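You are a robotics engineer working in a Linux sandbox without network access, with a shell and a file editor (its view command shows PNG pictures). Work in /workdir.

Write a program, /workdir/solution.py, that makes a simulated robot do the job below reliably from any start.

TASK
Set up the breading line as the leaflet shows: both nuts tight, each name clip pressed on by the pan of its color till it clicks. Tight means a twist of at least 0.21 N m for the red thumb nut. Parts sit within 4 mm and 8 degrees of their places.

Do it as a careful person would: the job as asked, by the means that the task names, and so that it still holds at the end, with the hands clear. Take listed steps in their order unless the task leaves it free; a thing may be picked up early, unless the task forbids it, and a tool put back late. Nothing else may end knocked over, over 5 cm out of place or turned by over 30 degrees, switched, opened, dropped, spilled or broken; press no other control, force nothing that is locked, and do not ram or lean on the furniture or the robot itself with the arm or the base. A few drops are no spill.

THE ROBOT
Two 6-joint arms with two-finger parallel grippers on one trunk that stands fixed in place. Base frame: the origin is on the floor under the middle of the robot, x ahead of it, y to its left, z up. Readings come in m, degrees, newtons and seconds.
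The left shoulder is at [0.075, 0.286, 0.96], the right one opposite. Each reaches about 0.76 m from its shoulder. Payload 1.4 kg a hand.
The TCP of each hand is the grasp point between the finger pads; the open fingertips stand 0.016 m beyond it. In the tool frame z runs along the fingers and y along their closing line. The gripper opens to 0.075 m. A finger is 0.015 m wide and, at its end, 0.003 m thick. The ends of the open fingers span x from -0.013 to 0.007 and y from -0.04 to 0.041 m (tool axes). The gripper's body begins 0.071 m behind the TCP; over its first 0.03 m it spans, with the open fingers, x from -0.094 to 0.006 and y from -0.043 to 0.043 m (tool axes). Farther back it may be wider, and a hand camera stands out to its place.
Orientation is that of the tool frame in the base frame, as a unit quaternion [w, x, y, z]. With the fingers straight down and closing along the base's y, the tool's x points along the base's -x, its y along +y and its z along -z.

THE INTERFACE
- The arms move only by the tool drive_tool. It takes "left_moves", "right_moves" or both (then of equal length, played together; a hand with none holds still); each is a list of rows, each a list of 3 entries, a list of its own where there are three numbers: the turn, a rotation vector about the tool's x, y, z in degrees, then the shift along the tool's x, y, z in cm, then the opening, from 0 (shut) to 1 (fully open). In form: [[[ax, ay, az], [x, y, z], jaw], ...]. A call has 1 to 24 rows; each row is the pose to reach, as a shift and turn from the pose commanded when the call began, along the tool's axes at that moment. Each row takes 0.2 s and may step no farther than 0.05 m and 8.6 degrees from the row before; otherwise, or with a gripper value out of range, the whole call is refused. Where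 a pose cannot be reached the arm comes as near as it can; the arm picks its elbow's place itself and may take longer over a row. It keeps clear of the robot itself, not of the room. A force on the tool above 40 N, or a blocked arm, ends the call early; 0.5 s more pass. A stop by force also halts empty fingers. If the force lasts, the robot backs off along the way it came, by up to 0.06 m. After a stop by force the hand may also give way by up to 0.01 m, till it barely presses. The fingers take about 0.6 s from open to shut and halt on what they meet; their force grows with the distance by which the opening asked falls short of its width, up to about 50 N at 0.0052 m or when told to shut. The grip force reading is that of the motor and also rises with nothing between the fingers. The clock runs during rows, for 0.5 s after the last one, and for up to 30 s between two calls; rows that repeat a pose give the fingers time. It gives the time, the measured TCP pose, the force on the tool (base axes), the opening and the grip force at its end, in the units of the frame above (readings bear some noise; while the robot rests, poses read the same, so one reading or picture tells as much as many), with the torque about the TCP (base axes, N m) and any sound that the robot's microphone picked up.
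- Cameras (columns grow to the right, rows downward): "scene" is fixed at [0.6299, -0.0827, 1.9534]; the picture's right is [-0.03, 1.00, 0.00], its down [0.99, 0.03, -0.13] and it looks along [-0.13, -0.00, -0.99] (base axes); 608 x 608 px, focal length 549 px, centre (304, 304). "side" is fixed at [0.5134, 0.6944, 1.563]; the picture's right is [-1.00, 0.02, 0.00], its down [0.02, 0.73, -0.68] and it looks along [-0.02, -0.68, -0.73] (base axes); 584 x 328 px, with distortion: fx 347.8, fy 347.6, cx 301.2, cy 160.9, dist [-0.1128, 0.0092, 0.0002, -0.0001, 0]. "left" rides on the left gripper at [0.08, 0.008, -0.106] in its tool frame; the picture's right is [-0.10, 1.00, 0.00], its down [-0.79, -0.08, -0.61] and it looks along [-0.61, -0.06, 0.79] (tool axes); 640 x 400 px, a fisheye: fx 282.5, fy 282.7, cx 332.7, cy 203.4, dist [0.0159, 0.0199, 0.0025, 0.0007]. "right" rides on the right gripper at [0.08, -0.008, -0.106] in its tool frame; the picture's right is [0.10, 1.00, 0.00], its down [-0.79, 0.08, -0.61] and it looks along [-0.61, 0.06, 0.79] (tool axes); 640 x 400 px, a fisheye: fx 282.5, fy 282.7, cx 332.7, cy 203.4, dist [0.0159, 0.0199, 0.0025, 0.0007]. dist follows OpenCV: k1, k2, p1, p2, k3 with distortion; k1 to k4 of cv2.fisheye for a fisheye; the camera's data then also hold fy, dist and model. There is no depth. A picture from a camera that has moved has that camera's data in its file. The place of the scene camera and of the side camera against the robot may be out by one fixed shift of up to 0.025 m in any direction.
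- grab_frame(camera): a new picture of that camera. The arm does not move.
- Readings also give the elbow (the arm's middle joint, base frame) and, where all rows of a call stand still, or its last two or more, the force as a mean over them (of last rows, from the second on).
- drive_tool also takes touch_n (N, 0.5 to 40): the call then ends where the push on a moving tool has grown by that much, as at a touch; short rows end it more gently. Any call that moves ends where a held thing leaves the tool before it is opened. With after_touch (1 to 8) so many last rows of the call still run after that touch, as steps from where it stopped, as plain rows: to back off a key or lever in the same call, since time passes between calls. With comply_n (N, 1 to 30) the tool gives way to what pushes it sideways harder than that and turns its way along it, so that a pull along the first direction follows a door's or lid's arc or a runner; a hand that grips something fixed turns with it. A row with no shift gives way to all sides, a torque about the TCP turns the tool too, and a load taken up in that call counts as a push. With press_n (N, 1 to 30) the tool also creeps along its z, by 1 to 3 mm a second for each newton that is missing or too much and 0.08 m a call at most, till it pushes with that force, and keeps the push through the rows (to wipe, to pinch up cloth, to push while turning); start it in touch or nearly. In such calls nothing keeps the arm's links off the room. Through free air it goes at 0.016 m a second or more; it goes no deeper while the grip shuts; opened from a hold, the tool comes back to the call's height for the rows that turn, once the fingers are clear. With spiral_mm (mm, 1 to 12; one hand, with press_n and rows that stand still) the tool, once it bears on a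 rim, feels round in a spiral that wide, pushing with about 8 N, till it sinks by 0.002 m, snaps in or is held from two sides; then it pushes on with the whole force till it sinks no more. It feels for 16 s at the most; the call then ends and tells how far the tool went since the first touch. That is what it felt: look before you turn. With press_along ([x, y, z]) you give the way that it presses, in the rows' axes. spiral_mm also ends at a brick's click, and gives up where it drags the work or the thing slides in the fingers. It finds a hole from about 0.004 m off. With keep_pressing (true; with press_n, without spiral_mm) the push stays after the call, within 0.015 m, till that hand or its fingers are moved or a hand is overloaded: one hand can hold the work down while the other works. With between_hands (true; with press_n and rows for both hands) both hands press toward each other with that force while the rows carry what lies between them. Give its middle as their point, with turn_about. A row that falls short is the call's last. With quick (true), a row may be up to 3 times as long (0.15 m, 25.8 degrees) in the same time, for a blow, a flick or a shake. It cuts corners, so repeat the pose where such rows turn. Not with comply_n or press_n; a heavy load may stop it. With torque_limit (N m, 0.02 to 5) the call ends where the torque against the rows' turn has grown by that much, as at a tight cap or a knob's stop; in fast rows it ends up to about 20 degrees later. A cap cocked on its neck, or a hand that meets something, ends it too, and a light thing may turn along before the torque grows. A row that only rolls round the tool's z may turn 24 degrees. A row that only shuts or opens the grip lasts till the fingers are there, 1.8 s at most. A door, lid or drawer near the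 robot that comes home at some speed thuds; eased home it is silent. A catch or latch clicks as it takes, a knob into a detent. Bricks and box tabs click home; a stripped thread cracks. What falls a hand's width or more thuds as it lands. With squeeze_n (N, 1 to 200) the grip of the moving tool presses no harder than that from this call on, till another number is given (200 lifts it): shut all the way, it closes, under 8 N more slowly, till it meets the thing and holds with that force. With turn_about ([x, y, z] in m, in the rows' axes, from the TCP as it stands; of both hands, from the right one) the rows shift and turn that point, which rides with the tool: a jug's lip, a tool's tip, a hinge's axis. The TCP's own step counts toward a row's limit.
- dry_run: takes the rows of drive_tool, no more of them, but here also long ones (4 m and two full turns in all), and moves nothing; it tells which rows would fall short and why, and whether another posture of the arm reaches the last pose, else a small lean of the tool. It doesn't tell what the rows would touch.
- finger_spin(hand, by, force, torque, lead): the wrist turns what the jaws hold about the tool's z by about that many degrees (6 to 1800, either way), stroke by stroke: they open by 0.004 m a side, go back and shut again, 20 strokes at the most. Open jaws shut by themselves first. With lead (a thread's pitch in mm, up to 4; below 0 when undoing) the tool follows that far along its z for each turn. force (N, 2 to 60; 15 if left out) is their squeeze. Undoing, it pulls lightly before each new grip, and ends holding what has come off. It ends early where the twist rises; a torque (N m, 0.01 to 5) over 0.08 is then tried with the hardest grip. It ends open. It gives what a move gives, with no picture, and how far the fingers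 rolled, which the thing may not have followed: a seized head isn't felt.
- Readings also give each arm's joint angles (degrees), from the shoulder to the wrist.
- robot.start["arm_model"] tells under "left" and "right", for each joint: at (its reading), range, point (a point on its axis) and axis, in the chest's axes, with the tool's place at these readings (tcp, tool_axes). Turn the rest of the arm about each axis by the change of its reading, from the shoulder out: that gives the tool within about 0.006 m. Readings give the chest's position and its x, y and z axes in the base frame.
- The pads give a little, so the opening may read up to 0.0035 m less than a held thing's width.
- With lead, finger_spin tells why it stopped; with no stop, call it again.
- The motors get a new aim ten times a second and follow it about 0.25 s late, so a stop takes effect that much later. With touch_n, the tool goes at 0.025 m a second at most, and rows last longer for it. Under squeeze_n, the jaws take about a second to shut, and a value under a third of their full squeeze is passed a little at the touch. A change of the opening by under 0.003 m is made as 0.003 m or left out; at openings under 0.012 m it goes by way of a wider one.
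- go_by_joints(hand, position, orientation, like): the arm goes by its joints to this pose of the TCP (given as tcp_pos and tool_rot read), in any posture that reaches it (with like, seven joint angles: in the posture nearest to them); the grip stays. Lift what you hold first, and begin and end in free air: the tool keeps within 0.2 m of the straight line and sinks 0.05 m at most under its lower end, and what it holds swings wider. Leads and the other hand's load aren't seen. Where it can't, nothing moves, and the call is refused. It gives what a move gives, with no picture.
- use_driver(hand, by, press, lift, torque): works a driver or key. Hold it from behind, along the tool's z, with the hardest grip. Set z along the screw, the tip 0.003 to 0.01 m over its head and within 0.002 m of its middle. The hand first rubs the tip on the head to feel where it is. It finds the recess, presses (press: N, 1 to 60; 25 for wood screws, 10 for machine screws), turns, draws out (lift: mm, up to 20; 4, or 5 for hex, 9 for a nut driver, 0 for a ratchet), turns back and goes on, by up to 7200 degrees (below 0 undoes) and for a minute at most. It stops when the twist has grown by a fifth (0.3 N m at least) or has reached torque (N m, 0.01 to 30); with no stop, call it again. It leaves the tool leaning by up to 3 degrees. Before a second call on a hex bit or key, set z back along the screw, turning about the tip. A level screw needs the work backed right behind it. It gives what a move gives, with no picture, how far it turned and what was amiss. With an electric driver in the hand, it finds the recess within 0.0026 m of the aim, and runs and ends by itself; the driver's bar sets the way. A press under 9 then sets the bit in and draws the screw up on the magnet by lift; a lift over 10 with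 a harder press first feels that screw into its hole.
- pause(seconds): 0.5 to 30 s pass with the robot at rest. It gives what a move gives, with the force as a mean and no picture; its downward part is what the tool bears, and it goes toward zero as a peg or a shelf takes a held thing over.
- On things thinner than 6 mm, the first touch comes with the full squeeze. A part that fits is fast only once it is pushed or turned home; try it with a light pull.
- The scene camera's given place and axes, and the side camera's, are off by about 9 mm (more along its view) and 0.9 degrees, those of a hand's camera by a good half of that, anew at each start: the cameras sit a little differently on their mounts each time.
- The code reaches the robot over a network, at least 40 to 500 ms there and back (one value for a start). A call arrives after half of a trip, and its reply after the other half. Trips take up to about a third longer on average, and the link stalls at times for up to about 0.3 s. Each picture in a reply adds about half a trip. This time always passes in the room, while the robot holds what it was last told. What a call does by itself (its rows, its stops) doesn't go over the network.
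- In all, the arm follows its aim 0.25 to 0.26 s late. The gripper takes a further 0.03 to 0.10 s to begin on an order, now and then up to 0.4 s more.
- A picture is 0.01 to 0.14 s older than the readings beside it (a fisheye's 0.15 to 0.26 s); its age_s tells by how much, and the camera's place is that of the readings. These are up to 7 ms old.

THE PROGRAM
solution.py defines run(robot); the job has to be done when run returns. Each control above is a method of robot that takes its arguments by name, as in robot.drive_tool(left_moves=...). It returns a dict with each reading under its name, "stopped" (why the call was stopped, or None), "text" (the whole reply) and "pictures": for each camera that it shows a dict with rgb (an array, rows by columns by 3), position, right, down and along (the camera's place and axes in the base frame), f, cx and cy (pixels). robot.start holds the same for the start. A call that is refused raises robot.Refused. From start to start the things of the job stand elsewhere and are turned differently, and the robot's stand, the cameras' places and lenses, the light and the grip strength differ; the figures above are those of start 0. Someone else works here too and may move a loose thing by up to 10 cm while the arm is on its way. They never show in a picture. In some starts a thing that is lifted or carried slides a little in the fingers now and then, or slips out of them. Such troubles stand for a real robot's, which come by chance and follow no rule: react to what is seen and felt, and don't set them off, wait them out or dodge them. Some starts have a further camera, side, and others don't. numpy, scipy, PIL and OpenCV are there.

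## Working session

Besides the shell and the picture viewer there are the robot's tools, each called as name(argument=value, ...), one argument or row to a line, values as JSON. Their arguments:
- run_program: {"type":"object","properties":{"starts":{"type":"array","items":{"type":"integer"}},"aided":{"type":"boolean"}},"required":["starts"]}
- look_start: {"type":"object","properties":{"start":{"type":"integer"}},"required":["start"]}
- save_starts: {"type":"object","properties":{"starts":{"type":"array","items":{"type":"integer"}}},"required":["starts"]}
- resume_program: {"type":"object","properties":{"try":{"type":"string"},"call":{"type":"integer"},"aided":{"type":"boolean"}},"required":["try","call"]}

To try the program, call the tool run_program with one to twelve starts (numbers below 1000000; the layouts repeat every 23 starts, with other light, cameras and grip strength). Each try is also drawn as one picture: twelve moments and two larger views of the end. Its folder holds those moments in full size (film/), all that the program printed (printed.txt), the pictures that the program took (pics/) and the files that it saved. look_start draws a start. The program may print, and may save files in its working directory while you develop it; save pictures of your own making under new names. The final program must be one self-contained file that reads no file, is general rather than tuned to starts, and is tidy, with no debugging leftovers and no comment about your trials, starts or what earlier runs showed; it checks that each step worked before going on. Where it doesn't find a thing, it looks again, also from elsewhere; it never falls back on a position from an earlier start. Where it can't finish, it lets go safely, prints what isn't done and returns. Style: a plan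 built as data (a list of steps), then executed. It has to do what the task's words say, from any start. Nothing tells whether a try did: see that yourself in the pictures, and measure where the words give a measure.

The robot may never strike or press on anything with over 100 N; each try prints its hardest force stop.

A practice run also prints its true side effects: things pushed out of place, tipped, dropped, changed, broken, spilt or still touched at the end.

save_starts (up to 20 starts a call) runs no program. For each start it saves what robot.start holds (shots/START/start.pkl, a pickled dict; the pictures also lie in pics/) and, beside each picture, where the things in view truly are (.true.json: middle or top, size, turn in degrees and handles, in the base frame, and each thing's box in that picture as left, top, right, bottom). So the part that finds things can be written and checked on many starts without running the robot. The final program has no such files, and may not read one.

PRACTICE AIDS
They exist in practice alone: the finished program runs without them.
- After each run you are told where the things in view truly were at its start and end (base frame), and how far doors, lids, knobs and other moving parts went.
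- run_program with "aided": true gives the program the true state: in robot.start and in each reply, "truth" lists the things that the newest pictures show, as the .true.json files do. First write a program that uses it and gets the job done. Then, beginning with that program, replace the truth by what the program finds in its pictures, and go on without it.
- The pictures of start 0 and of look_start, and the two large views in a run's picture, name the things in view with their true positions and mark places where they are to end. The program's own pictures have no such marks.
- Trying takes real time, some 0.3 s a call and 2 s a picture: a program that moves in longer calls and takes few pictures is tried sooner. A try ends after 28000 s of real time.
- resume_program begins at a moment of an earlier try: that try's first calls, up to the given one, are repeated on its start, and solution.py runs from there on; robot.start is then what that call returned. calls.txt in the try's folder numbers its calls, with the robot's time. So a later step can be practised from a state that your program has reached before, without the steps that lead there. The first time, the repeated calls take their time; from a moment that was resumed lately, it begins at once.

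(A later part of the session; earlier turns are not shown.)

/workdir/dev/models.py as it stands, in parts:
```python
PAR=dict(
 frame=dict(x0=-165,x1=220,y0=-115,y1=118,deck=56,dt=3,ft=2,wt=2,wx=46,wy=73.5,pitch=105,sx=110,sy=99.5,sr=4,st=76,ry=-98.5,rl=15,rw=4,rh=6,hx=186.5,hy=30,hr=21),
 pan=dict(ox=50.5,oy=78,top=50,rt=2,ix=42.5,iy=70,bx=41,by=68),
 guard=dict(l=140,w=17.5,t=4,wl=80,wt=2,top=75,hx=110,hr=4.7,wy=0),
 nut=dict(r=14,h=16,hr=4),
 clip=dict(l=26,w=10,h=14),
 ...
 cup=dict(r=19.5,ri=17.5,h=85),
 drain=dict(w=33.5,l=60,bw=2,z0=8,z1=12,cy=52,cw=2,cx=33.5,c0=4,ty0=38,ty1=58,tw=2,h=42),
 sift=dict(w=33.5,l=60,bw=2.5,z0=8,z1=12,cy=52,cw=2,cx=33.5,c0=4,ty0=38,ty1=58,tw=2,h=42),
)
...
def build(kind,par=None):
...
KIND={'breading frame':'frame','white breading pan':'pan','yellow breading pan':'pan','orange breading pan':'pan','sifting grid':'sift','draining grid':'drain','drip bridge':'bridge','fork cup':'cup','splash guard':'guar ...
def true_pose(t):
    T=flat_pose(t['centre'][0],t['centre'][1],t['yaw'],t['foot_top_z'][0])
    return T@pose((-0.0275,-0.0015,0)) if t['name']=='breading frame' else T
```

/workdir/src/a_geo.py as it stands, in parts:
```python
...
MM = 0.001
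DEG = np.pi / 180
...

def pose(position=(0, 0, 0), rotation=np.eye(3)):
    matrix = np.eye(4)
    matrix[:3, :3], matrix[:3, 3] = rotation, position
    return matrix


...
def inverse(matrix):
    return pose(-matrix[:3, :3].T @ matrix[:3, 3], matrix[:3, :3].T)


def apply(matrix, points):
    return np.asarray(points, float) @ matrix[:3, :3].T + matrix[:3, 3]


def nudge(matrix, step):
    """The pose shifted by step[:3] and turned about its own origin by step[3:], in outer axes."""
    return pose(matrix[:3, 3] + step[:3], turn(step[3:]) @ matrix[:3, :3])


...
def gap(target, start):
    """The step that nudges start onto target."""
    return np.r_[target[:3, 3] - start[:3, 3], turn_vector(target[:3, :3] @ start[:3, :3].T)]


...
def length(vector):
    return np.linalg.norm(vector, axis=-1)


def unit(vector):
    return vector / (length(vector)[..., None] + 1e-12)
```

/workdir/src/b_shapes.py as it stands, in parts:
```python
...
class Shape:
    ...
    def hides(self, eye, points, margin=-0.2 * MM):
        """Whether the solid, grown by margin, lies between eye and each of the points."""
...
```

View /workdir/v/a.png

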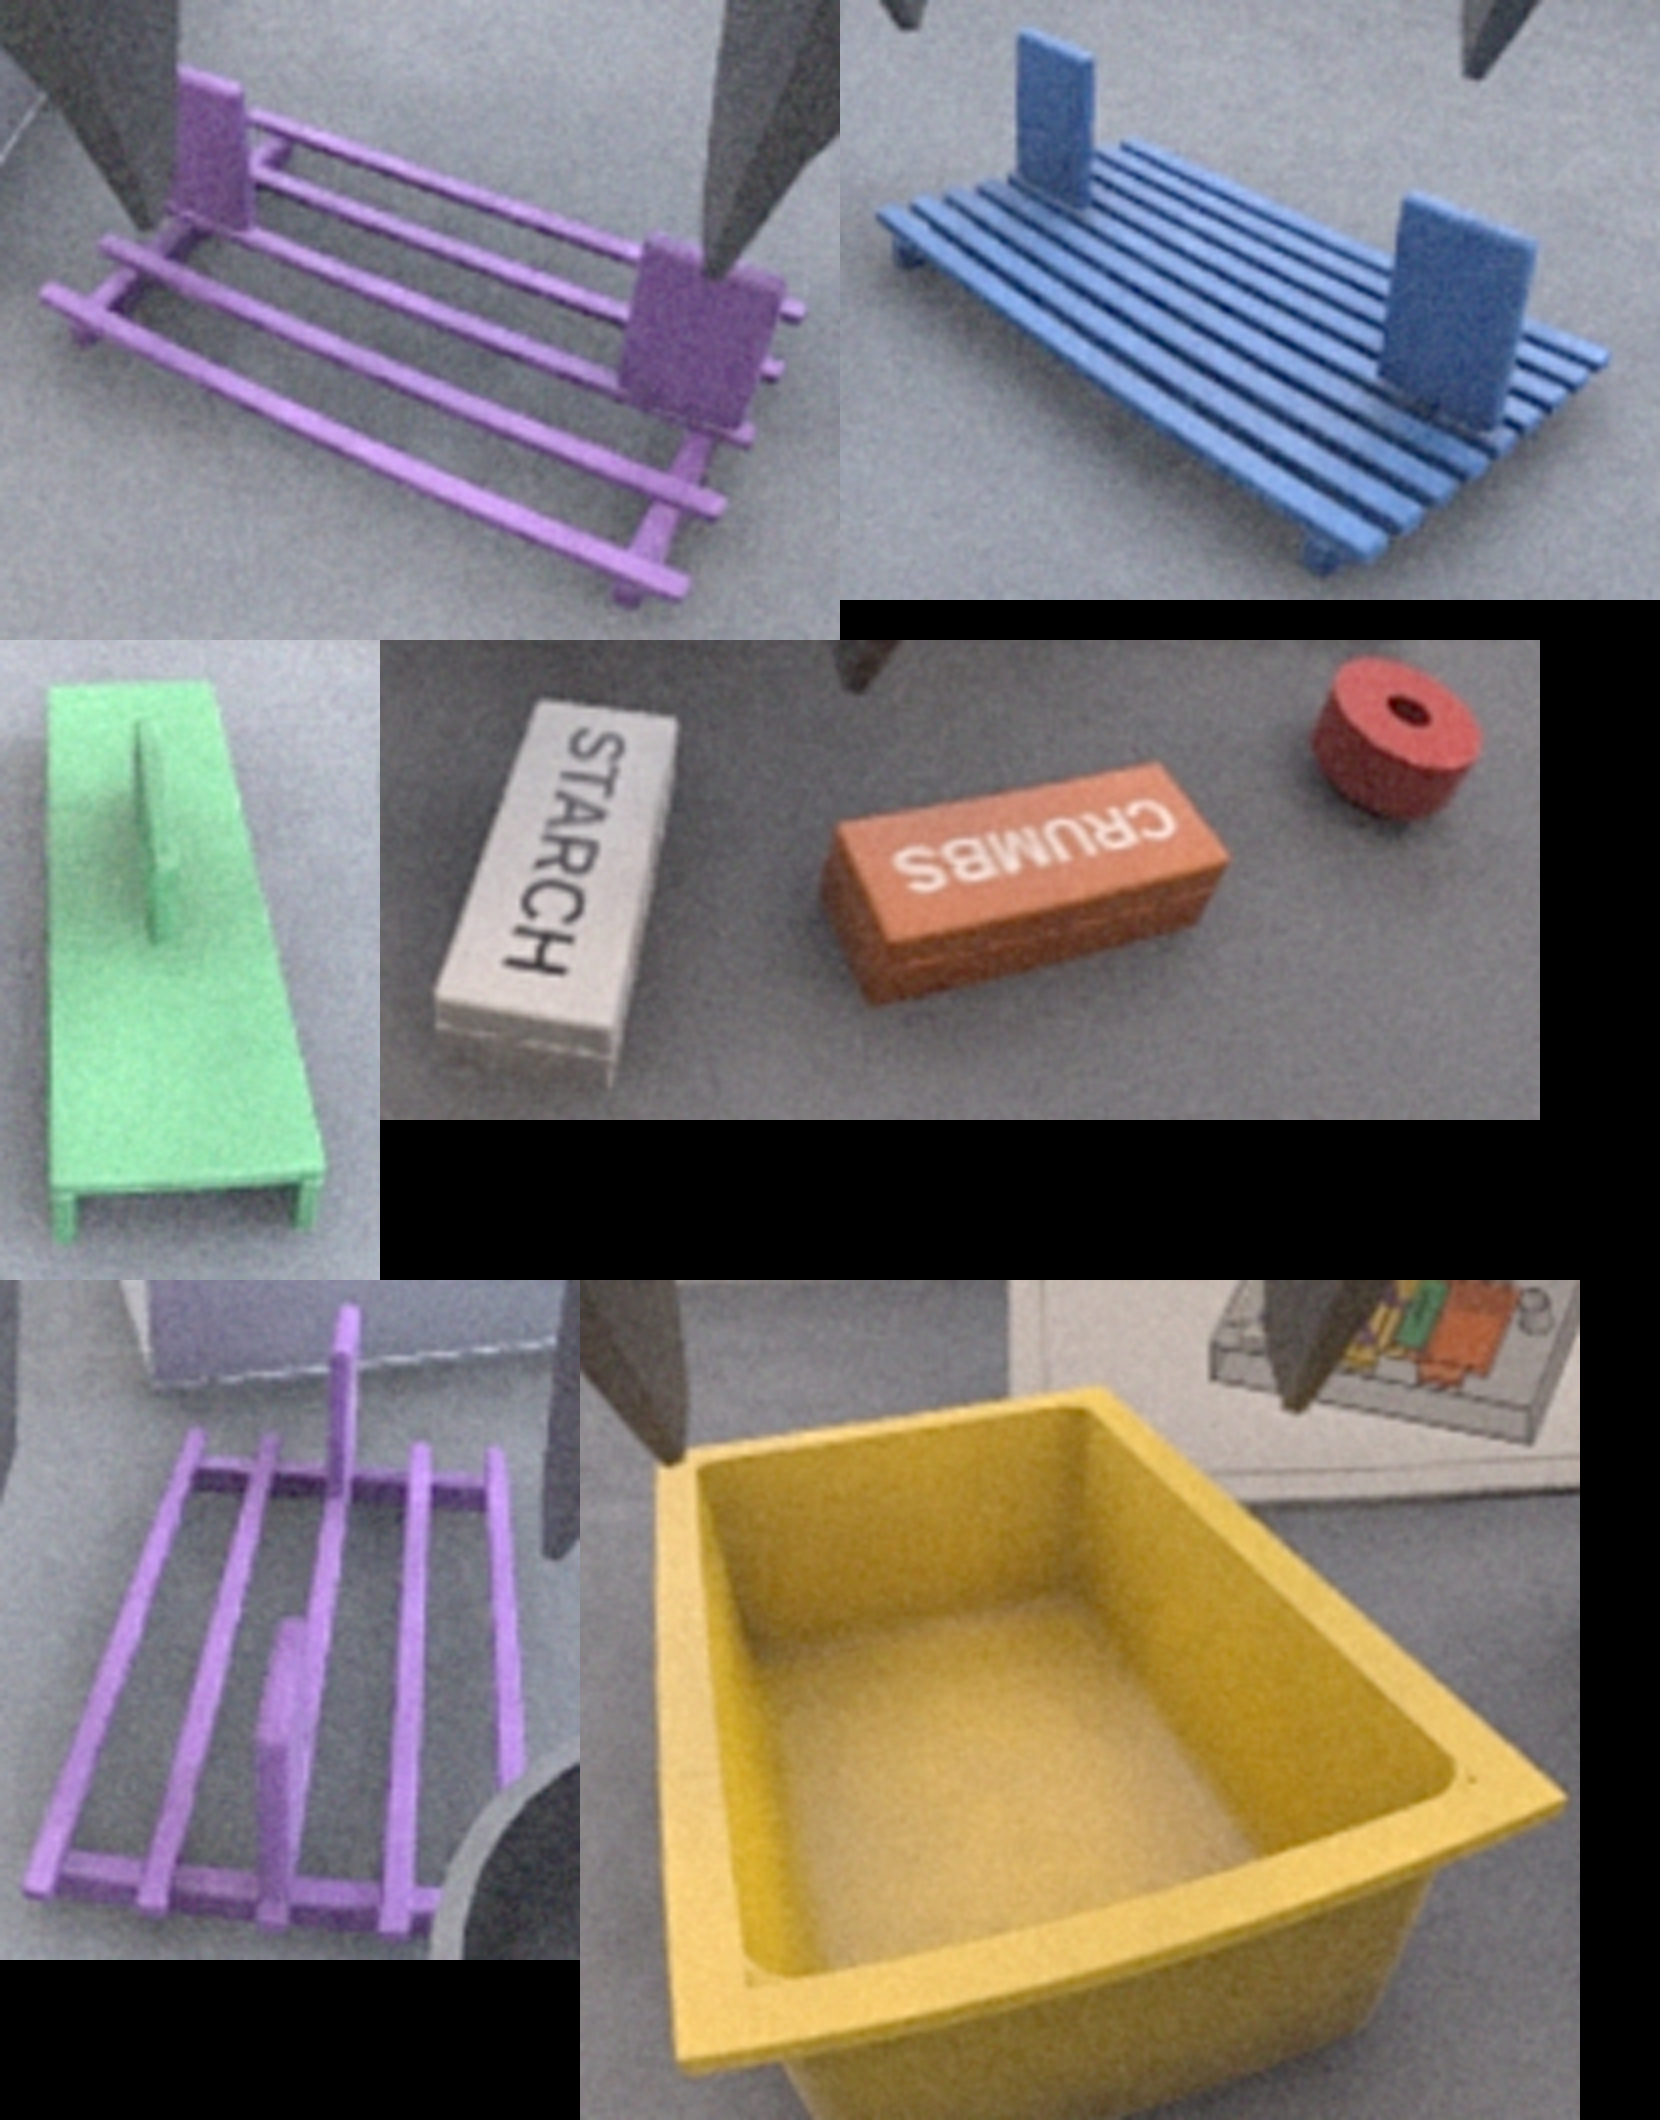

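```bash
cd /workdir; sed -i 's/n=5 if kind==.drain. else 8/n=5 if kind=="drain" else 9/; s/drain=dict(w=33.5,l=60,bw=2,z0=8,z1=12/drain=dict(w=33.5,l=60,bw=1.5,z0=9,z1=12/; s/sift=dict(w=33.5,l=60,bw=2.5,z0=8/sift=dict(w=33.5,l=60,bw=2.5,z0=9/' dev/models.py
cat > src/d_view.py <<'E'
# ---------------------------------------------------------------- pictures and fitting shapes to them

class View:
    """One picture with its camera's lens and stated pose."""

    def __init__(self, picture):
        self.rgb = np.ascontiguousarray(picture["rgb"])
        u, _, vt = np.linalg.svd(np.array([picture["right"], picture["down"], picture["along"]]).T)
        self.stated = pose(picture["position"], u @ vt)
        self.focal = np.array([picture["f"], picture.get("fy", picture["f"])])
        self.centre = np.array([picture["cx"], picture["cy"]])
        self.dist = picture.get("dist")
        self.fisheye = picture.get("model") == "fisheye"
        self.smooth = cv2.GaussianBlur(self.rgb.astype(np.float32), (0, 0), 0.6)
        self.usable = np.zeros(self.rgb.shape[:2], np.uint8)
        self.usable[3:-3, 3:-3] = 1
        if self.fisheye:
            lit = (cv2.blur(self.smooth.max(-1), (5, 5)) > 14).astype(np.uint8)
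            self.usable &= cv2.erode(lit, np.ones((7, 7), np.uint8))

    def project(self, points):
        """The pixels of points given in the camera's axes."""
        plane, depth = points[..., :2], points[..., 2:]
        if self.fisheye:
            radius = length(plane)[..., None] + 1e-12
            angle = np.arctan2(radius, depth)
            plane = plane / radius * angle * np.polyval([*self.dist[3::-1], 1], np.minimum(angle, 1.6) ** 2)
        else:
            plane = plane / np.maximum(depth, 1e-3)
            if self.dist is not None:
                square = np.minimum((plane ** 2).sum(-1, keepdims=True), 2.0)
                plane = plane * (1 + square * (self.dist[0] + square * self.dist[1]))
        return self.centre + self.focal * plane

    def shows(self, pixels):
        height, width = self.usable.shape
        column, row = np.clip(pixels + 0.5, 0, (width - 1, height - 1)).astype(int).T
        return self.usable[row, column].T > 0

    def sample(self, pixels):
        pixels = pixels.astype(np.float32)
        return cv2.remap(self.smooth, pixels[..., 0], pixels[..., 1], cv2.INTER_CUBIC,
                         borderMode=cv2.BORDER_REPLICATE)

    def edge_profiles(self, pixels, normals, reach):
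        """Offsets along each normal, and the strength (0 to 1) of an edge across it at each offset."""
        offsets = np.arange(-reach - 1, reach + 1.1, 0.5)
        line = pixels[:, None] + offsets[None, :, None] * normals[:, None]
        along = (normals[:, ::-1] * (1, -1))[:, None]
        colour = sum(self.sample(line + k * along) for k in (-2, -1, 0, 1, 2)) / 5
        slope = length(colour[:, 4:] - colour[:, :-4]) + length(colour[:, 3:-1] - colour[:, 1:-3])
        contrast = slope / np.sqrt(colour[:, 2:-2].mean(-1).clip(0) + 20)
        return offsets[2:-2], contrast ** 2 / (contrast ** 2 + EDGE_CONTRAST ** 2)


EDGE_CONTRAST = 3.0


class Body:
    """A shape at a pose, with the covariance of that pose. A carried body rides with the camera."""

    def __init__(self, name, shape, at, spread, carried=False):
        self.name, self.shape, self.pose, self.carried = name, shape, at, carried
        self.cov = np.diag(np.square(spread)) if np.ndim(spread) == 1 else spread
        self.seen = self.matched = 0.0

    @property
    def agreement(self):
        return self.matched / max(self.seen, 1e-6)


def spread(shift, height, tilt, yaw):
    """Standard deviations of a pose, from mm and degrees."""
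    return np.array([shift * MM, shift * MM, height * MM, tilt * DEG, tilt * DEG, yaw * DEG])


class Fit:
    """Moves a camera and bodies, within their covariances, till the bodies' edges lie on the picture's."""

    def __init__(self, view, camera, camera_cov, bodies):
        self.view, self.bodies = view, bodies
        self.starts = [camera] + [body.pose for body in bodies]
        self.prior = np.zeros((6 * len(self.starts),) * 2)
        for k, cov in enumerate([camera_cov] + [body.cov for body in bodies]):
            self.prior[6 * k:6 * k + 6, 6 * k:6 * k + 6] = cov + 1e-14 * np.eye(6)
        self.stiffness = np.linalg.inv(self.prior)
        self.state = np.zeros(len(self.prior))
        self.cov = self.prior
        self.camera = camera

    def poses(self, state):
        poses = [nudge(start, step) for start, step in zip(self.starts, state.reshape(-1, 6))]
        ride = poses[0] @ inverse(self.starts[0])
        return poses[0], [ride @ at if body.carried else at for body, at in zip(self.bodies, poses[1:])]

    def choose_samples(self):
        """Keeps the edge samples that nothing hides."""
        camera, poses = self.poses(self.state)
        eye, into_camera = camera[:3, 3], inverse(camera)
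        edges = [body.shape.edges(apply(inverse(at), eye)) for body, at in zip(self.bodies, poses)]
        owner = np.concatenate([np.full(len(points), k) for k, (points, _) in enumerate(edges)])
        world = np.vstack([apply(at, points) for at, (points, _) in zip(poses, edges)])
        keep = np.flatnonzero(self.view.shows(self.view.project(apply(into_camera, world))))
        for body, at in zip(self.bodies, poses):
            keep = keep[~body.shape.hides(apply(inverse(at), eye), apply(inverse(at), world[keep]))]
        self.owner = owner[keep]
        self.points = np.vstack([points for points, _ in edges])[keep]
        self.steps = np.vstack([steps for _, steps in edges])[keep]

    def linearise(self, state):
        """The samples' pixels, normals and weights, and how the state moves them along the normals."""
        camera, poses = self.poses(state)
        at = np.array(poses)[self.owner]
        arm = np.einsum("nij,nj->ni", at[:, :3, :3], self.points)
        sight = arm + at[:, :3, 3] - camera[:3, 3]
        pixels = self.view.project(sight @ camera[:3, :3])
        slopes = np.stack([self.view.project((sight + 1e-5 * axis) @ camera[:3, :3]) - pixels
                           for axis in np.eye(3)], -1) / 1e-5
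        along = np.einsum("nij,njk,nk->ni", slopes, at[:, :3, :3], self.steps)
        normals = unit(along[:, ::-1] * (1, -1))
        push = np.einsum("ni,nij->nj", normals, slopes)
        jacobian = np.zeros((len(pixels), len(poses) + 1, 6))
        jacobian[np.arange(len(pixels)), self.owner + 1] = np.c_[push, np.cross(arm, push)]
        resting = ~np.array([body.carried for body in self.bodies])[self.owner]
        jacobian[resting, 0] = -np.c_[push, np.cross(sight, push)][resting]
        return pixels, normals, np.minimum(length(along) / 5, 1.0), jacobian.reshape(len(pixels), -1)

    def search(self, draws=3000, best=5):
        """The most promising of many states drawn from the prior."""
        pixels, normals, weight, jacobian = self.linearise(self.state)
        random = np.random.default_rng(0)
        pick = random.random(len(weight)) < weight * 500 / weight.sum()
        pixels, normals, jacobian = pixels[pick], normals[pick], jacobian[pick]
        white = random.standard_normal((draws, len(self.state))) * random.uniform(0.3, 1.3, (draws, 1))
        states = white @ np.linalg.cholesky(self.prior).T
        shifts = states @ jacobian.T
        reach = int(np.clip(np.percentile(np.abs(shifts), 99), 6, 70))
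        _, strength = self.view.edge_profiles(pixels, normals, reach)
        width = 1 + 2 * max(2, reach // 4)
        strength = cv2.blur(cv2.dilate(strength, np.ones((1, width), np.uint8)), (width, 1))
        index = np.clip((shifts + reach) * 2 + 0.5, 0, 4 * reach).astype(int)
        return states[np.argsort(-strength[np.arange(len(pixels)), index].sum(1))[:best]]

    def settle(self, state, widths):
        """Pulls the samples onto nearby edges, from ever nearer by. Gives the state and its score."""
        for width in widths:
            pixels, normals, weight, jacobian = self.linearise(state)
            offsets, strength = self.view.edge_profiles(pixels, normals, int(2 * width + 2))
            before, middle, after = strength[:, :-2], strength[:, 1:-1], strength[:, 2:]
            peaks = middle * ((middle > before) & (middle >= after))
            places = offsets[1:-1] + 0.25 * ((after - before) / (2 * middle - before - after + 1e-6)).clip(-1, 1)
            for _ in range(3):
                pull = peaks * np.exp(-0.5 * (places / width) ** 2)
                total = pull.sum(1)
                miss = (pull * places).sum(1) / (total + 1e-9)
                trust = weight * total / (total + 0.3) / max(width, 0.8) ** 2
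                normal = (jacobian.T * trust) @ jacobian + self.stiffness
                step = np.linalg.solve(normal, jacobian.T @ (trust * miss) - self.stiffness @ state)
                state = state + step
                places = places - (jacobian @ step)[:, None]
        self.cov, self.weight = np.linalg.inv(normal), weight
        self.match = (peaks * np.exp(-0.5 * places ** 2)).max(1)
        return state, weight @ self.match - 0.25 * state @ self.stiffness @ state

    def solve(self, search=False):
        """Does the fit and writes the results to self.camera and the bodies."""
        self.choose_samples()
        if len(self.owner) >= 10:
            tries = [self.settle(self.state, (4, 2.5, 1.5))]
            if search:
                tries += [self.settle(state, (6, 4, 2.5, 1.5)) for state in self.search()]
            self.state = max(tries, key=lambda outcome: outcome[1])[0]
            self.choose_samples()
        for body in self.bodies:
            body.seen = body.matched = 0.0
        self.score = 0.0
        if len(self.owner) >= 10:
            self.state, self.score = self.settle(self.state, (2, 1.4, 1.0, 0.8))
            self.camera, poses = self.poses(self.state)
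            for k, (body, at) in enumerate(zip(self.bodies, poses)):
                own = self.owner == k
                body.pose, body.cov = at, self.cov[6 * k + 6:6 * k + 12, 6 * k + 6:6 * k + 12]
                body.seen, body.matched = self.weight[own].sum(), self.weight[own] @ self.match[own]
        return self


E
cat > dev/env.py <<'E'
import pickle,json,glob,sys,time,os
for _f in ('src/a_geo.py','src/b_shapes.py','src/d_view.py','dev/models.py'): exec(compile(open('/workdir/'+_f).read(),_f,'exec'))
np.set_printoptions(suppress=True,precision=2,linewidth=220)
def load(s): return pickle.load(open(f'/workdir/shots/{s}/start.pkl','rb'))
def truth(s):
    out={}
    for c in ('scene','side','left','right'):
        try: t=json.load(open(f'/workdir/shots/{s}/pics/000_{c}.true.json'))['things']
        except FileNotFoundError: continue
        for o in t: out[(o['name'],tuple(o['centre']))]=o
    return [o for o in out.values() if o['name'] in KIND]
def toolpose(d,h):
    q=d[h+'_tool_rot']; return pose(d[h+'_tcp_pos'],Rotation.from_quat([q[1],q[2],q[3],q[0]]).as_matrix())
def g6(v): return np.r_[v[:3]/MM,v[3:]/DEG]
def draw(fit,sc=2,rot=True,gamma=0.8):
    im=cv2.resize((255*(fit.view.rgb/255.)**gamma).astype('u1'),None,fx=sc,fy=sc,interpolation=cv2.INTER_CUBIC)
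    if len(fit.owner)>=10:
        px=fit.linearise(fit.state)[0]
        for p,m in zip(px,getattr(fit,'match',np.zeros(len(px)))):
            cv2.circle(im,tuple(int(v) for v in ((p+.5)*sc-.5)*8),6,(0,255,0) if m>0.3 else (255,0,255),-1,cv2.LINE_AA,3)
    return im[::-1,::-1].copy() if rot and fit.view.fisheye else im
def sheet(ims,nc,out='/workdir/v/a.png'):
    h=max(i.shape[0] for i in ims);w=max(i.shape[1] for i in ims)
    ims=[cv2.copyMakeBorder(i,0,h-i.shape[0],0,w-i.shape[1],0) for i in ims]
    while len(ims)%nc: ims.append(np.zeros_like(ims[0]))
    cv2.imwrite(out,np.vstack([np.hstack(ims[i:i+nc]) for i in range(0,len(ims),nc)])[...,::-1])
def rough_mask(view,tool,opening):
    cam=inverse(view.stated)@tool
    g=opening/2/MM
    hulls=[[(x,s*(g+y),z) for x,y,z in[(8,-2,20),(-14,-2,20),(8,5,20),(-14,5,20),(10,-3,-70),(-90,-3,-70),(10,32,-60),(-90,32,-60)]] for s in(-1,1)]
    hulls+=[[(x,y,z) for x in(-100,10) for y in(-62,62) for z in(-66,-160)]]
    for h in hulls:
        h=np.array(h)*MM; t=np.linspace(0,1,7)[:,None,None,None]
        P=(h[:,None]*t+h[None]*(1-t)).reshape(-1,3)
        cv2.fillConvexPoly(view.usable,cv2.convexHull(view.project(apply(cam,P)).astype('i4')),0)
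E
cat > t.py <<'E'
exec(open('dev/env.py').read())
st,log=pickle.load(open('runs/006_start21/log.pkl','rb'))
SH={k:build(k) for k in PAR}
ims=[];out=[]
for n,(tag,d) in enumerate([l for l in log if l[0][0]=='grab']):
    h=tag[1];v=View(d['pictures'][h]);tool=toolpose(tag[2],h);rough_mask(v,tool,0.075)
    B=[Body(t['name'],SH[KIND[t['name']]],true_pose(t),spread(0.3,0.01,0.01,0.3)) for t in truth(21) if t['name']!='orange breading pan' or n<10]
    t0=time.time()
    f=Fit(v,v.stated,np.diag(spread(7,7,3,3)**2),B).solve(True)
    tt=f.camera@inverse(v.stated)@tool
    print(n,h,'%.1fs'%(time.time()-t0),'%.0f/%.0f'%(f.weight@f.match,f.weight.sum()),g6(gap(tt,tool)),tag[2][h+'_joint angles'])
    ims.append(draw(f,1));out.append((h,d['pictures'][h],tag[2],f.camera,f.weight@f.match/f.weight.sum()))
sheet(ims[::3],3);pickle.dump(out,open('fits6.pkl','wb'))
E
python3 t.py
```

```text
0 left 0.7s 562/832 [ 0.33 -2.37 -2.43 -0.8  -0.28 -5.82] [2.6, 14.4, 0.0, 137.2, 29.8, 89.5, 2.2]
1 left 0.3s 442/611 [ 0.55 -1.81 -3.84 -0.84 -1.38 -6.57] [-6.7, 11.3, 0.0, 143.7, 26.1, 89.6, 60.8]
2 left 0.5s 455/807 [ 3.09 -2.57 -0.78  0.89 -0.28 -5.41] [2.6, -4.6, 0.0, 158.1, 8.6, 93.5, 21.6]
3 left 0.8s 725/1139 [ 6.16 -1.98 -3.84 -1.07 -2.17 -5.9 ] [10.9, 23.4, 0.0, 126.6, 32.3, 86.0, 27.2]
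4 left 0.6s 652/1036 [ 2.18 -2.06 -1.06  0.6   0.06 -5.93] [21.0, 7.2, 0.0, 148.3, 10.0, 98.0, 36.8]
5 left 0.4s 422/751 [ 4.41 -2.2  -9.13 -2.32 -2.9  -4.6 ] [-24.7, 51.7, 0.0, 90.4, 64.0, 90.4, -6.7]
6 left 0.4s 371/730 [-0.13 -2.31 -4.12 -1.12 -1.12 -5.59] [-26.2, 34.9, 0.0, 115.6, 42.9, 89.4, -8.9]
7 left 0.4s 319/640 [ 3.53 -1.71 -3.31  0.32 -0.2  -6.51] [-29.0, 17.2, 0.0, 140.3, 13.6, 85.3, -10.6]
8 left 0.5s 387/769 [ 5.39  1.51 -8.9  -0.83 -2.58 -5.44] [-46.2, 45.0, 0.0, 85.7, 61.8, 94.1, -27.5]
9 left 0.2s 140/420 [ -9.09 -12.82   7.46  -0.97  -0.63  -4.35] [-54.4, 44.7, 0.0, 87.4, 64.8, 97.0, 50.7]
10 left 0.2s 159/240 [-3.23  0.28 -0.93  0.67  0.11 -4.95] [-50.6, 22.9, 0.0, 118.4, 31.5, 95.6, -2.4]
11 left 1.0s 899/1407 [ 2.9  -0.52 -8.81 -2.7  -2.71 -5.5 ] [-6.0, 49.3, 0.0, 65.8, 86.2, 83.4, 8.1]
12 left 0.7s 836/1328 [-0.36 -0.35 -2.07 -0.4  -0.12 -5.97] [-3.1, 18.2, 0.0, 108.7, 48.9, 87.8, 14.0]
13 left 0.4s 591/881 [ 2.13 -6.68 -3.35 -0.17 -1.3  -5.12] [4.4, 20.0, 0.0, 105.5, 55.7, 85.9, -65.4]
14 left 0.4s 545/758 [-1.34 -1.07 -3.03 -1.42 -1.66 -6.64] [-9.2, 21.4, 0.0, 106.5, 56.6, 86.0, 75.1]
15 left 0.7s 683/1009 [ 2.2  -2.54 -7.24 -1.97 -2.06 -5.04] [-20.7, 44.4, 0.0, 83.5, 69.7, 87.5, -2.0]
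16 left 0.3s 344/478 [ 0.11 -6.43 -3.44  0.68 -1.31 -4.97] [-14.8, 20.1, 0.0, 114.5, 50.1, 87.4, -85.0]
17 left 0.5s 664/986 [ 1.52 -1.2  -5.38 -0.75 -1.21 -5.94] [-19.2, 53.5, 0.0, 60.0, 71.0, 87.2, -1.4]
18 left 0.5s 561/863 [-3.01 -1.19 -2.24  1.94  0.91 -5.98] [-19.7, 26.0, 0.0, 111.1, 20.8, 86.5, -1.7]
19 left 0.7s 558/775 [ 4.01 -3.01 -3.75 -0.2  -1.91 -5.2 ] [-15.5, 46.4, 0.0, 69.4, 65.6, 85.9, -55.9]
20 left 0.4s 534/784 [ 1.31  1.02 -2.2   1.67  0.1  -6.29] [-9.4, 46.1, 0.0, 71.0, 43.1, 89.0, 6.7]
21 left 0.6s 527/859 [ 3.71 -4.98 -0.76  2.01 -2.98 -5.26] [-14.4, 57.8, 0.0, 47.0, 66.6, 64.8, -63.0]
22 left 0.2s 337/475 [ 1.79 -1.68  0.16  3.54  0.36 -6.19] [-19.0, 52.4, 0.0, 64.9, 27.5, 85.0, -2.0]
23 left 0.4s 398/719 [ 1.57 -0.92 -0.49  3.28 -1.63 -4.49] [5.6, 46.9, 0.0, 72.6, 23.0, 82.8, -1.8]
24 right 0.5s 414/617 [-5.48 -1.14  4.1   0.13 -1.72  0.29] [34.5, 46.4, 0.0, 85.7, 65.1, 80.6, 33.4]
25 right 0.5s 409/622 [-10.16  -1.69   7.55   0.49  -0.59   0.38] [39.4, 32.4, 0.0, 107.2, 43.4, 88.1, 38.2]
26 right 0.8s 582/1016 [-12.32  -0.95   5.62   0.47  -1.07   0.32] [48.9, 19.3, 0.0, 128.2, 19.7, 105.3, 45.9]
27 right 0.5s 601/977 [ 2.32 -3.23  6.93  0.17 -2.27 -0.82] [48.3, 31.1, 0.0, 107.0, 42.0, 89.0, -39.2]
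28 right 0.6s 529/917 [ -0.57 -11.55   7.18  -1.43  -1.61   0.15] [38.2, 20.0, 0.0, 127.5, 21.2, 71.3, -47.7]
29 right 0.7s 732/1321 [-14.97  -4.63   5.65  -0.49  -0.7    0.44] [25.3, 39.0, 0.0, 93.4, 37.0, 96.1, 24.1]
30 right 0.7s 966/1380 [ 1.7  -5.41  9.63  0.18 -2.52 -0.7 ] [27.2, 54.3, 0.0, 62.0, 64.0, 89.6, -40.3]
31 right 0.7s 729/1235 [ -3.79 -10.22   6.19  -0.07  -1.82   0.58] [19.7, 38.8, 0.0, 94.4, 36.2, 72.5, -46.7]
32 right 0.7s 652/1019 [-17.32  -2.26   7.14  -0.23  -0.08   0.59] [10.2, 27.0, 0.0, 103.2, 38.0, 92.0, 10.3]
33 right 0.5s 690/949 [-10.6   -2.9    6.09  -0.15  -2.08   0.35] [18.5, 58.4, 0.0, 52.8, 37.5, 98.9, 15.1]
34 right 0.5s 631/920 [-12.39  -3.56   5.76  -0.55  -2.01   0.26] [17.6, 58.0, 0.0, 62.0, 22.9, 95.2, 7.2]
35 right 1.0s 1008/1474 [-3.23 -7.06  5.9  -0.24 -1.64 -0.25] [30.2, 51.2, 0.0, 61.6, 46.2, 81.8, -16.0]
36 right 0.9s 942/1464 [ -8.69 -12.63   2.33  -1.46  -0.53  -0.36] [27.7, 46.0, 0.0, 78.5, 30.8, 72.8, -25.5]
```

View /workdir/v/a.png

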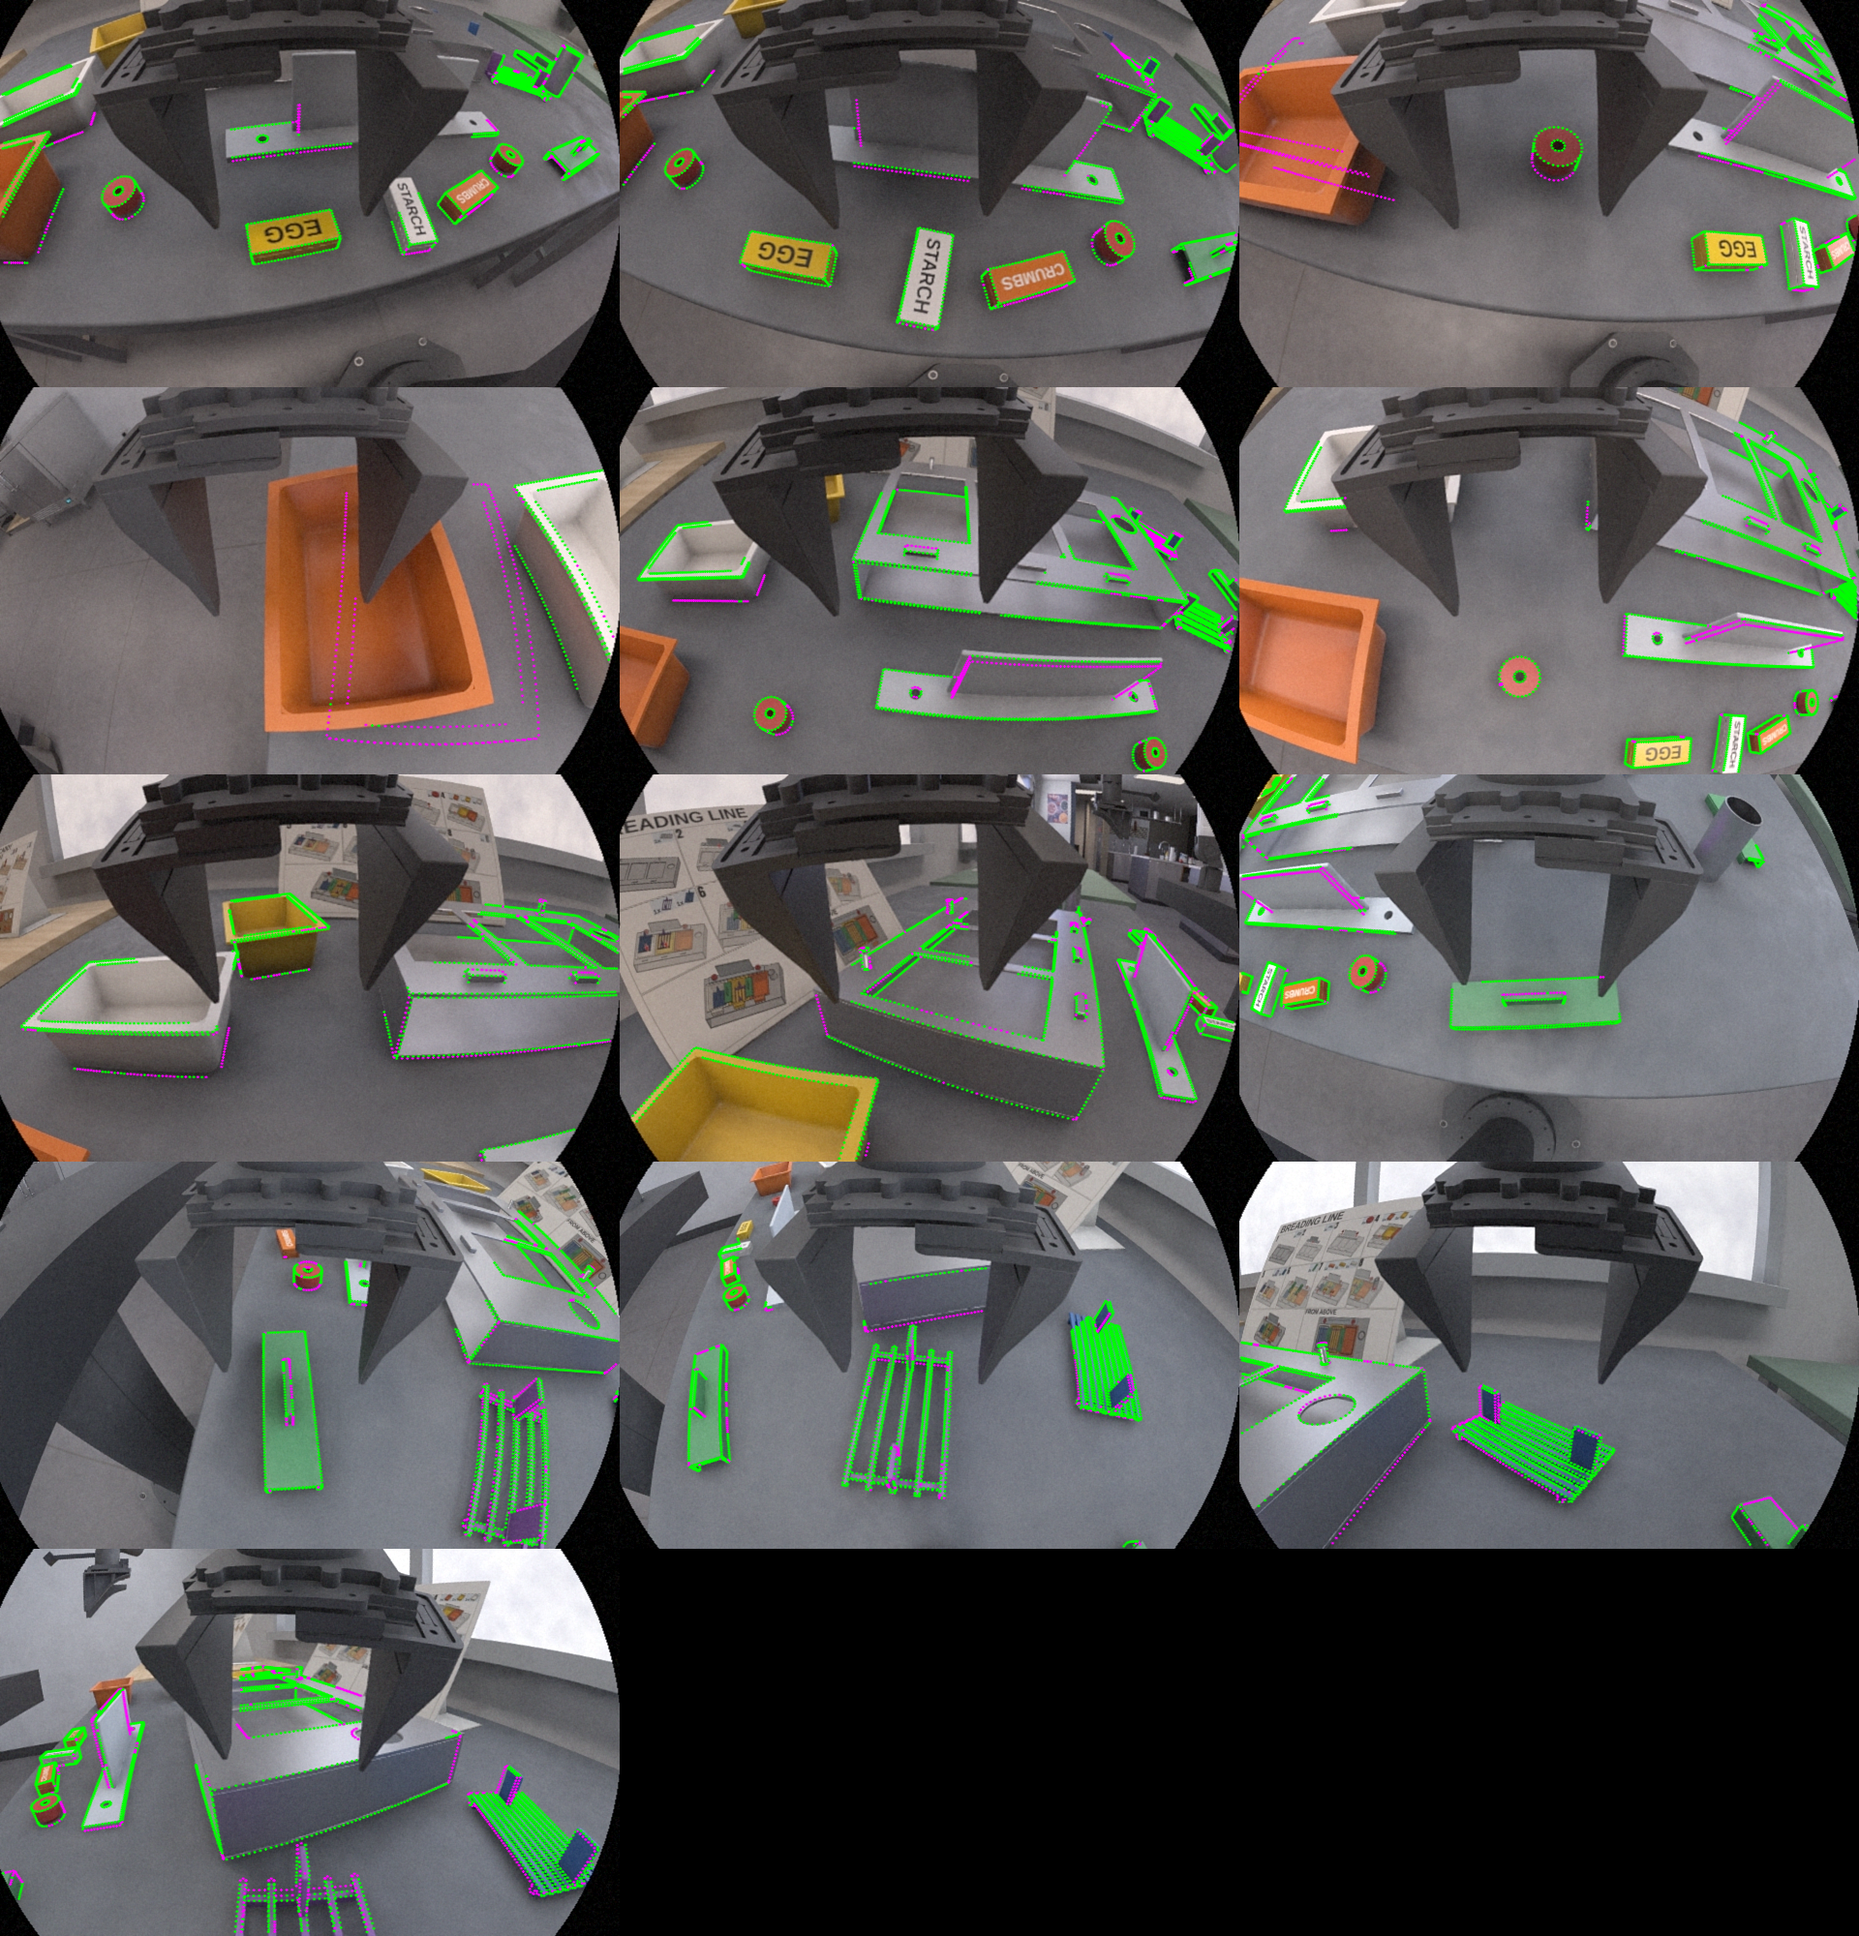

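```bash
cd /workdir; cat > dev/dims.py <<'E'
exec(open('dev/env.py').read())
if os.path.exists('par.pkl'): PAR.update(pickle.load(open('par.pkl','rb')))
out=pickle.load(open('fits6.pkl','rb'))
V=[]
for h,pic,rd,cam,q in out:
    v=View(pic);rough_mask(v,toolpose(rd,h),0.075);V.append([v,cam])
T=truth(21)
P={i:true_pose(t) for i,t in enumerate(T)}
FIX=dict(frame=['st'],pan=['top'],guard=['top'],nut=[],clip=[],bridge=['h'],cup=[],drain=['h'],sift=['h'])
for it in range(int(sys.argv[1])):
    SH={k:build(k) for k in PAR}; fits=[];acc={}
    for n,vc in enumerate(V):
        ids=[i for i,t in enumerate(T) if t['name']!='orange breading pan' or n<5]
        B=[Body(KIND[T[i]['name']],SH[KIND[T[i]['name']]],P[i],spread(0.4,0.01,0.01,0.3)) for i in ids]
        f=Fit(vc[0],vc[1],np.diag(spread(3,3,1,1)**2),B).solve();vc[1]=f.camera;fits.append(f)
        for i,b in zip(ids,B): acc.setdefault(i,[]).append((b.matched,gap(b.pose,P[i])))
    for i,a in acc.items(): P[i]=nudge(P[i],1.3*sum(w*g for w,g in a)/(sum(w for w,g in a)+1e-6))
    print('total',sum(f.weight@f.match for f in fits)/sum(f.weight.sum() for f in fits))
    for kind in PAR:
        use=[]
        for f in fits:
            for b in f.bodies:
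                if b.name==kind and b.seen>15: use.append((b.seen/length(b.pose[:3,3]-f.camera[:3,3]),f,b))
        use=sorted(use,key=lambda u:-u[0])[:14]
        def score(par):
            sh=build(kind,par);tot=0
            for _,f,b in use:
                g=Fit(f.view,f.camera,np.eye(6),[Body('',sh,b.pose,np.eye(6))]);g.choose_samples()
                if len(g.owner)<3: continue
                px,nr,w,_=g.linearise(g.state);o,s=f.view.edge_profiles(px,nr,3)
                a,m,c=s[:,:-2],s[:,1:-1],s[:,2:];pk=m*((m>a)&(m>=c));pl=o[1:-1]+0.25*((c-a)/(2*m-a-c+1e-6)).clip(-1,1)
                tot+=w@((pk*np.exp(-0.5*(pl/0.8)**2)).max(1)-0.4)
            return tot
        par=PAR[kind]
        for k in par:
            if k in FIX[kind]: continue
            ds=[-3,-2,-1,-.5,0,.5,1,2,3] if it<int(sys.argv[2]) else [-.6,-.3,0,.3,.6]
            ds=[d for d in ds if par[k]+d>0.4 or par[k]<=0]
            sc=np.array([score({**par,k:par[k]+d}) for d in ds]);j=sc.argmax();d=ds[j]
            if 0<j<len(ds)-1:
                c=np.polyfit(ds[j-1:j+2],sc[j-1:j+2],2);d=-c[1]/2/c[0]
            par[k]=round(float(par[k]+d),2)
        print(kind,par,flush=True)
pickle.dump(PAR,open('par.pkl','wb'))
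pickle.dump([(o[0],o[1],o[2],v[1],o[4]) for o,v in zip(out,V)],open('fits6.pkl','wb'))
pickle.dump([draw(f,3) for f in fits],open('/tmp/dr.pkl','wb'))
E
export OMP_NUM_THREADS=1; time python3 dev/dims.py 4 2 | tail -21
```

```text
sift {'w': 33.38, 'l': 59.73, 'bw': 2.34, 'z0': 11.28, 'z1': 11.73, 'cy': 52.95, 'cw': 1.79, 'cx': 33.85, 'c0': 3.93, 'ty0': 36.14, 'ty1': 57.38, 'tw': 0.5, 'h': 42}
total 0.7185800443916575
frame {'x0': -165.06, 'x1': 219.94, 'y0': -114.94, 'y1': 119.59, 'deck': 55.92, 'dt': 0.53, 'ft': 2.49, 'wt': 1.93, 'wx': 45.4, 'wy': 72.39, 'pitch': 105.17, 'sx': 109.9, 'sy': 96.15, 'sr': 1.41, 'st': 76, 'ry': -98.06, 'rl': 14.35, 'rw': 3.85, 'rh': 5.59, 'hx': 189.92, 'hy': 31.65, 'hr': 21.49}
pan {'ox': 50.58, 'oy': 78.11, 'top': 50, 'rt': 0.5, 'ix': 42.48, 'iy': 70.02, 'bx': 38.47, 'by': 65.13}
guard {'l': 140.29, 'w': 17.78, 't': 5.01, 'wl': 83.68, 'wt': 2.53, 'top': 75, 'hx': 109.99, 'hr': 4.37, 'wy': 1.02}
nut {'r': 13.79, 'h': 15.82, 'hr': 3.94}
clip {'l': 25.82, 'w': 9.94, 'h': 13.69}
bridge {'w': 16.32, 'l': 60.11, 'top': 13.54, 't': 0.5, 'leg': 0.5, 'lx': 16.61, 'fl': 19.61, 'ft': 1.77, 'h': 30}
cup {'r': 19.52, 'ri': 19.73, 'h': 84.93}
drain {'w': 33.08, 'l': 59.69, 'bw': 1.89, 'z0': 11.08, 'z1': 11.54, 'cy': 51.82, 'cw': 1.75, 'cx': 31.66, 'c0': 5.03, 'ty0': 36.17, 'ty1': 57.21, 'tw': 1.76, 'h': 42}
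sift {'w': 33.26, 'l': 59.77, 'bw': 2.35, 'z0': 11.46, 'z1': 11.82, 'cy': 53.11, 'cw': 1.94, 'cx': 33.72, 'c0': 3.77, 'ty0': 35.54, 'ty1': 57.35, 'tw': 0.5, 'h': 42}
total 0.7270687908494036
frame {'x0': -165.05, 'x1': 219.9, 'y0': -114.91, 'y1': 119.93, 'deck': 55.86, 'dt': 0.53, 'ft': 2.51, 'wt': 1.87, 'wx': 45.45, 'wy': 72.54, 'pitch': 105.2, 'sx': 110.03, 'sy': 96.38, 'sr': 1.49, 'st': 76, 'ry': -97.92, 'rl': 14.19, 'rw': 3.8, 'rh': 5.56, 'hx': 190.52, 'hy': 32.25, 'hr': 21.79}
pan {'ox': 50.59, 'oy': 78.11, 'top': 50, 'rt': 0.5, 'ix': 42.49, 'iy': 70.02, 'bx': 38.45, 'by': 65.12}
guard {'l': 140.25, 'w': 17.8, 't': 5.08, 'wl': 83.78, 'wt': 2.49, 'top': 75, 'hx': 109.91, 'hr': 4.45, 'wy': 1.22}
nut {'r': 13.79, 'h': 15.79, 'hr': 3.94}
clip {'l': 25.83, 'w': 9.94, 'h': 13.65}
bridge {'w': 16.33, 'l': 60.14, 'top': 13.64, 't': 0.5, 'leg': 0.5, 'lx': 16.6, 'fl': 19.61, 'ft': 1.76, 'h': 30}
cup {'r': 19.55, 'ri': 19.74, 'h': 84.91}
drain {'w': 33.09, 'l': 59.68, 'bw': 1.92, 'z0': 11.24, 'z1': 11.65, 'cy': 51.88, 'cw': 1.66, 'cx': 32.26, 'c0': 5.19, 'ty0': 36.15, 'ty1': 57.18, 'tw': 1.74, 'h': 42}
sift {'w': 33.17, 'l': 59.91, 'bw': 2.38, 'z0': 11.35, 'z1': 11.65, 'cy': 53.26, 'cw': 1.8, 'cx': 33.49, 'c0': 3.54, 'ty0': 35.32, 'ty1': 57.19, 'tw': 0.5, 'h': 42}
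real	2m39.103s
user	2m38.874s
sys	0m0.860s
```

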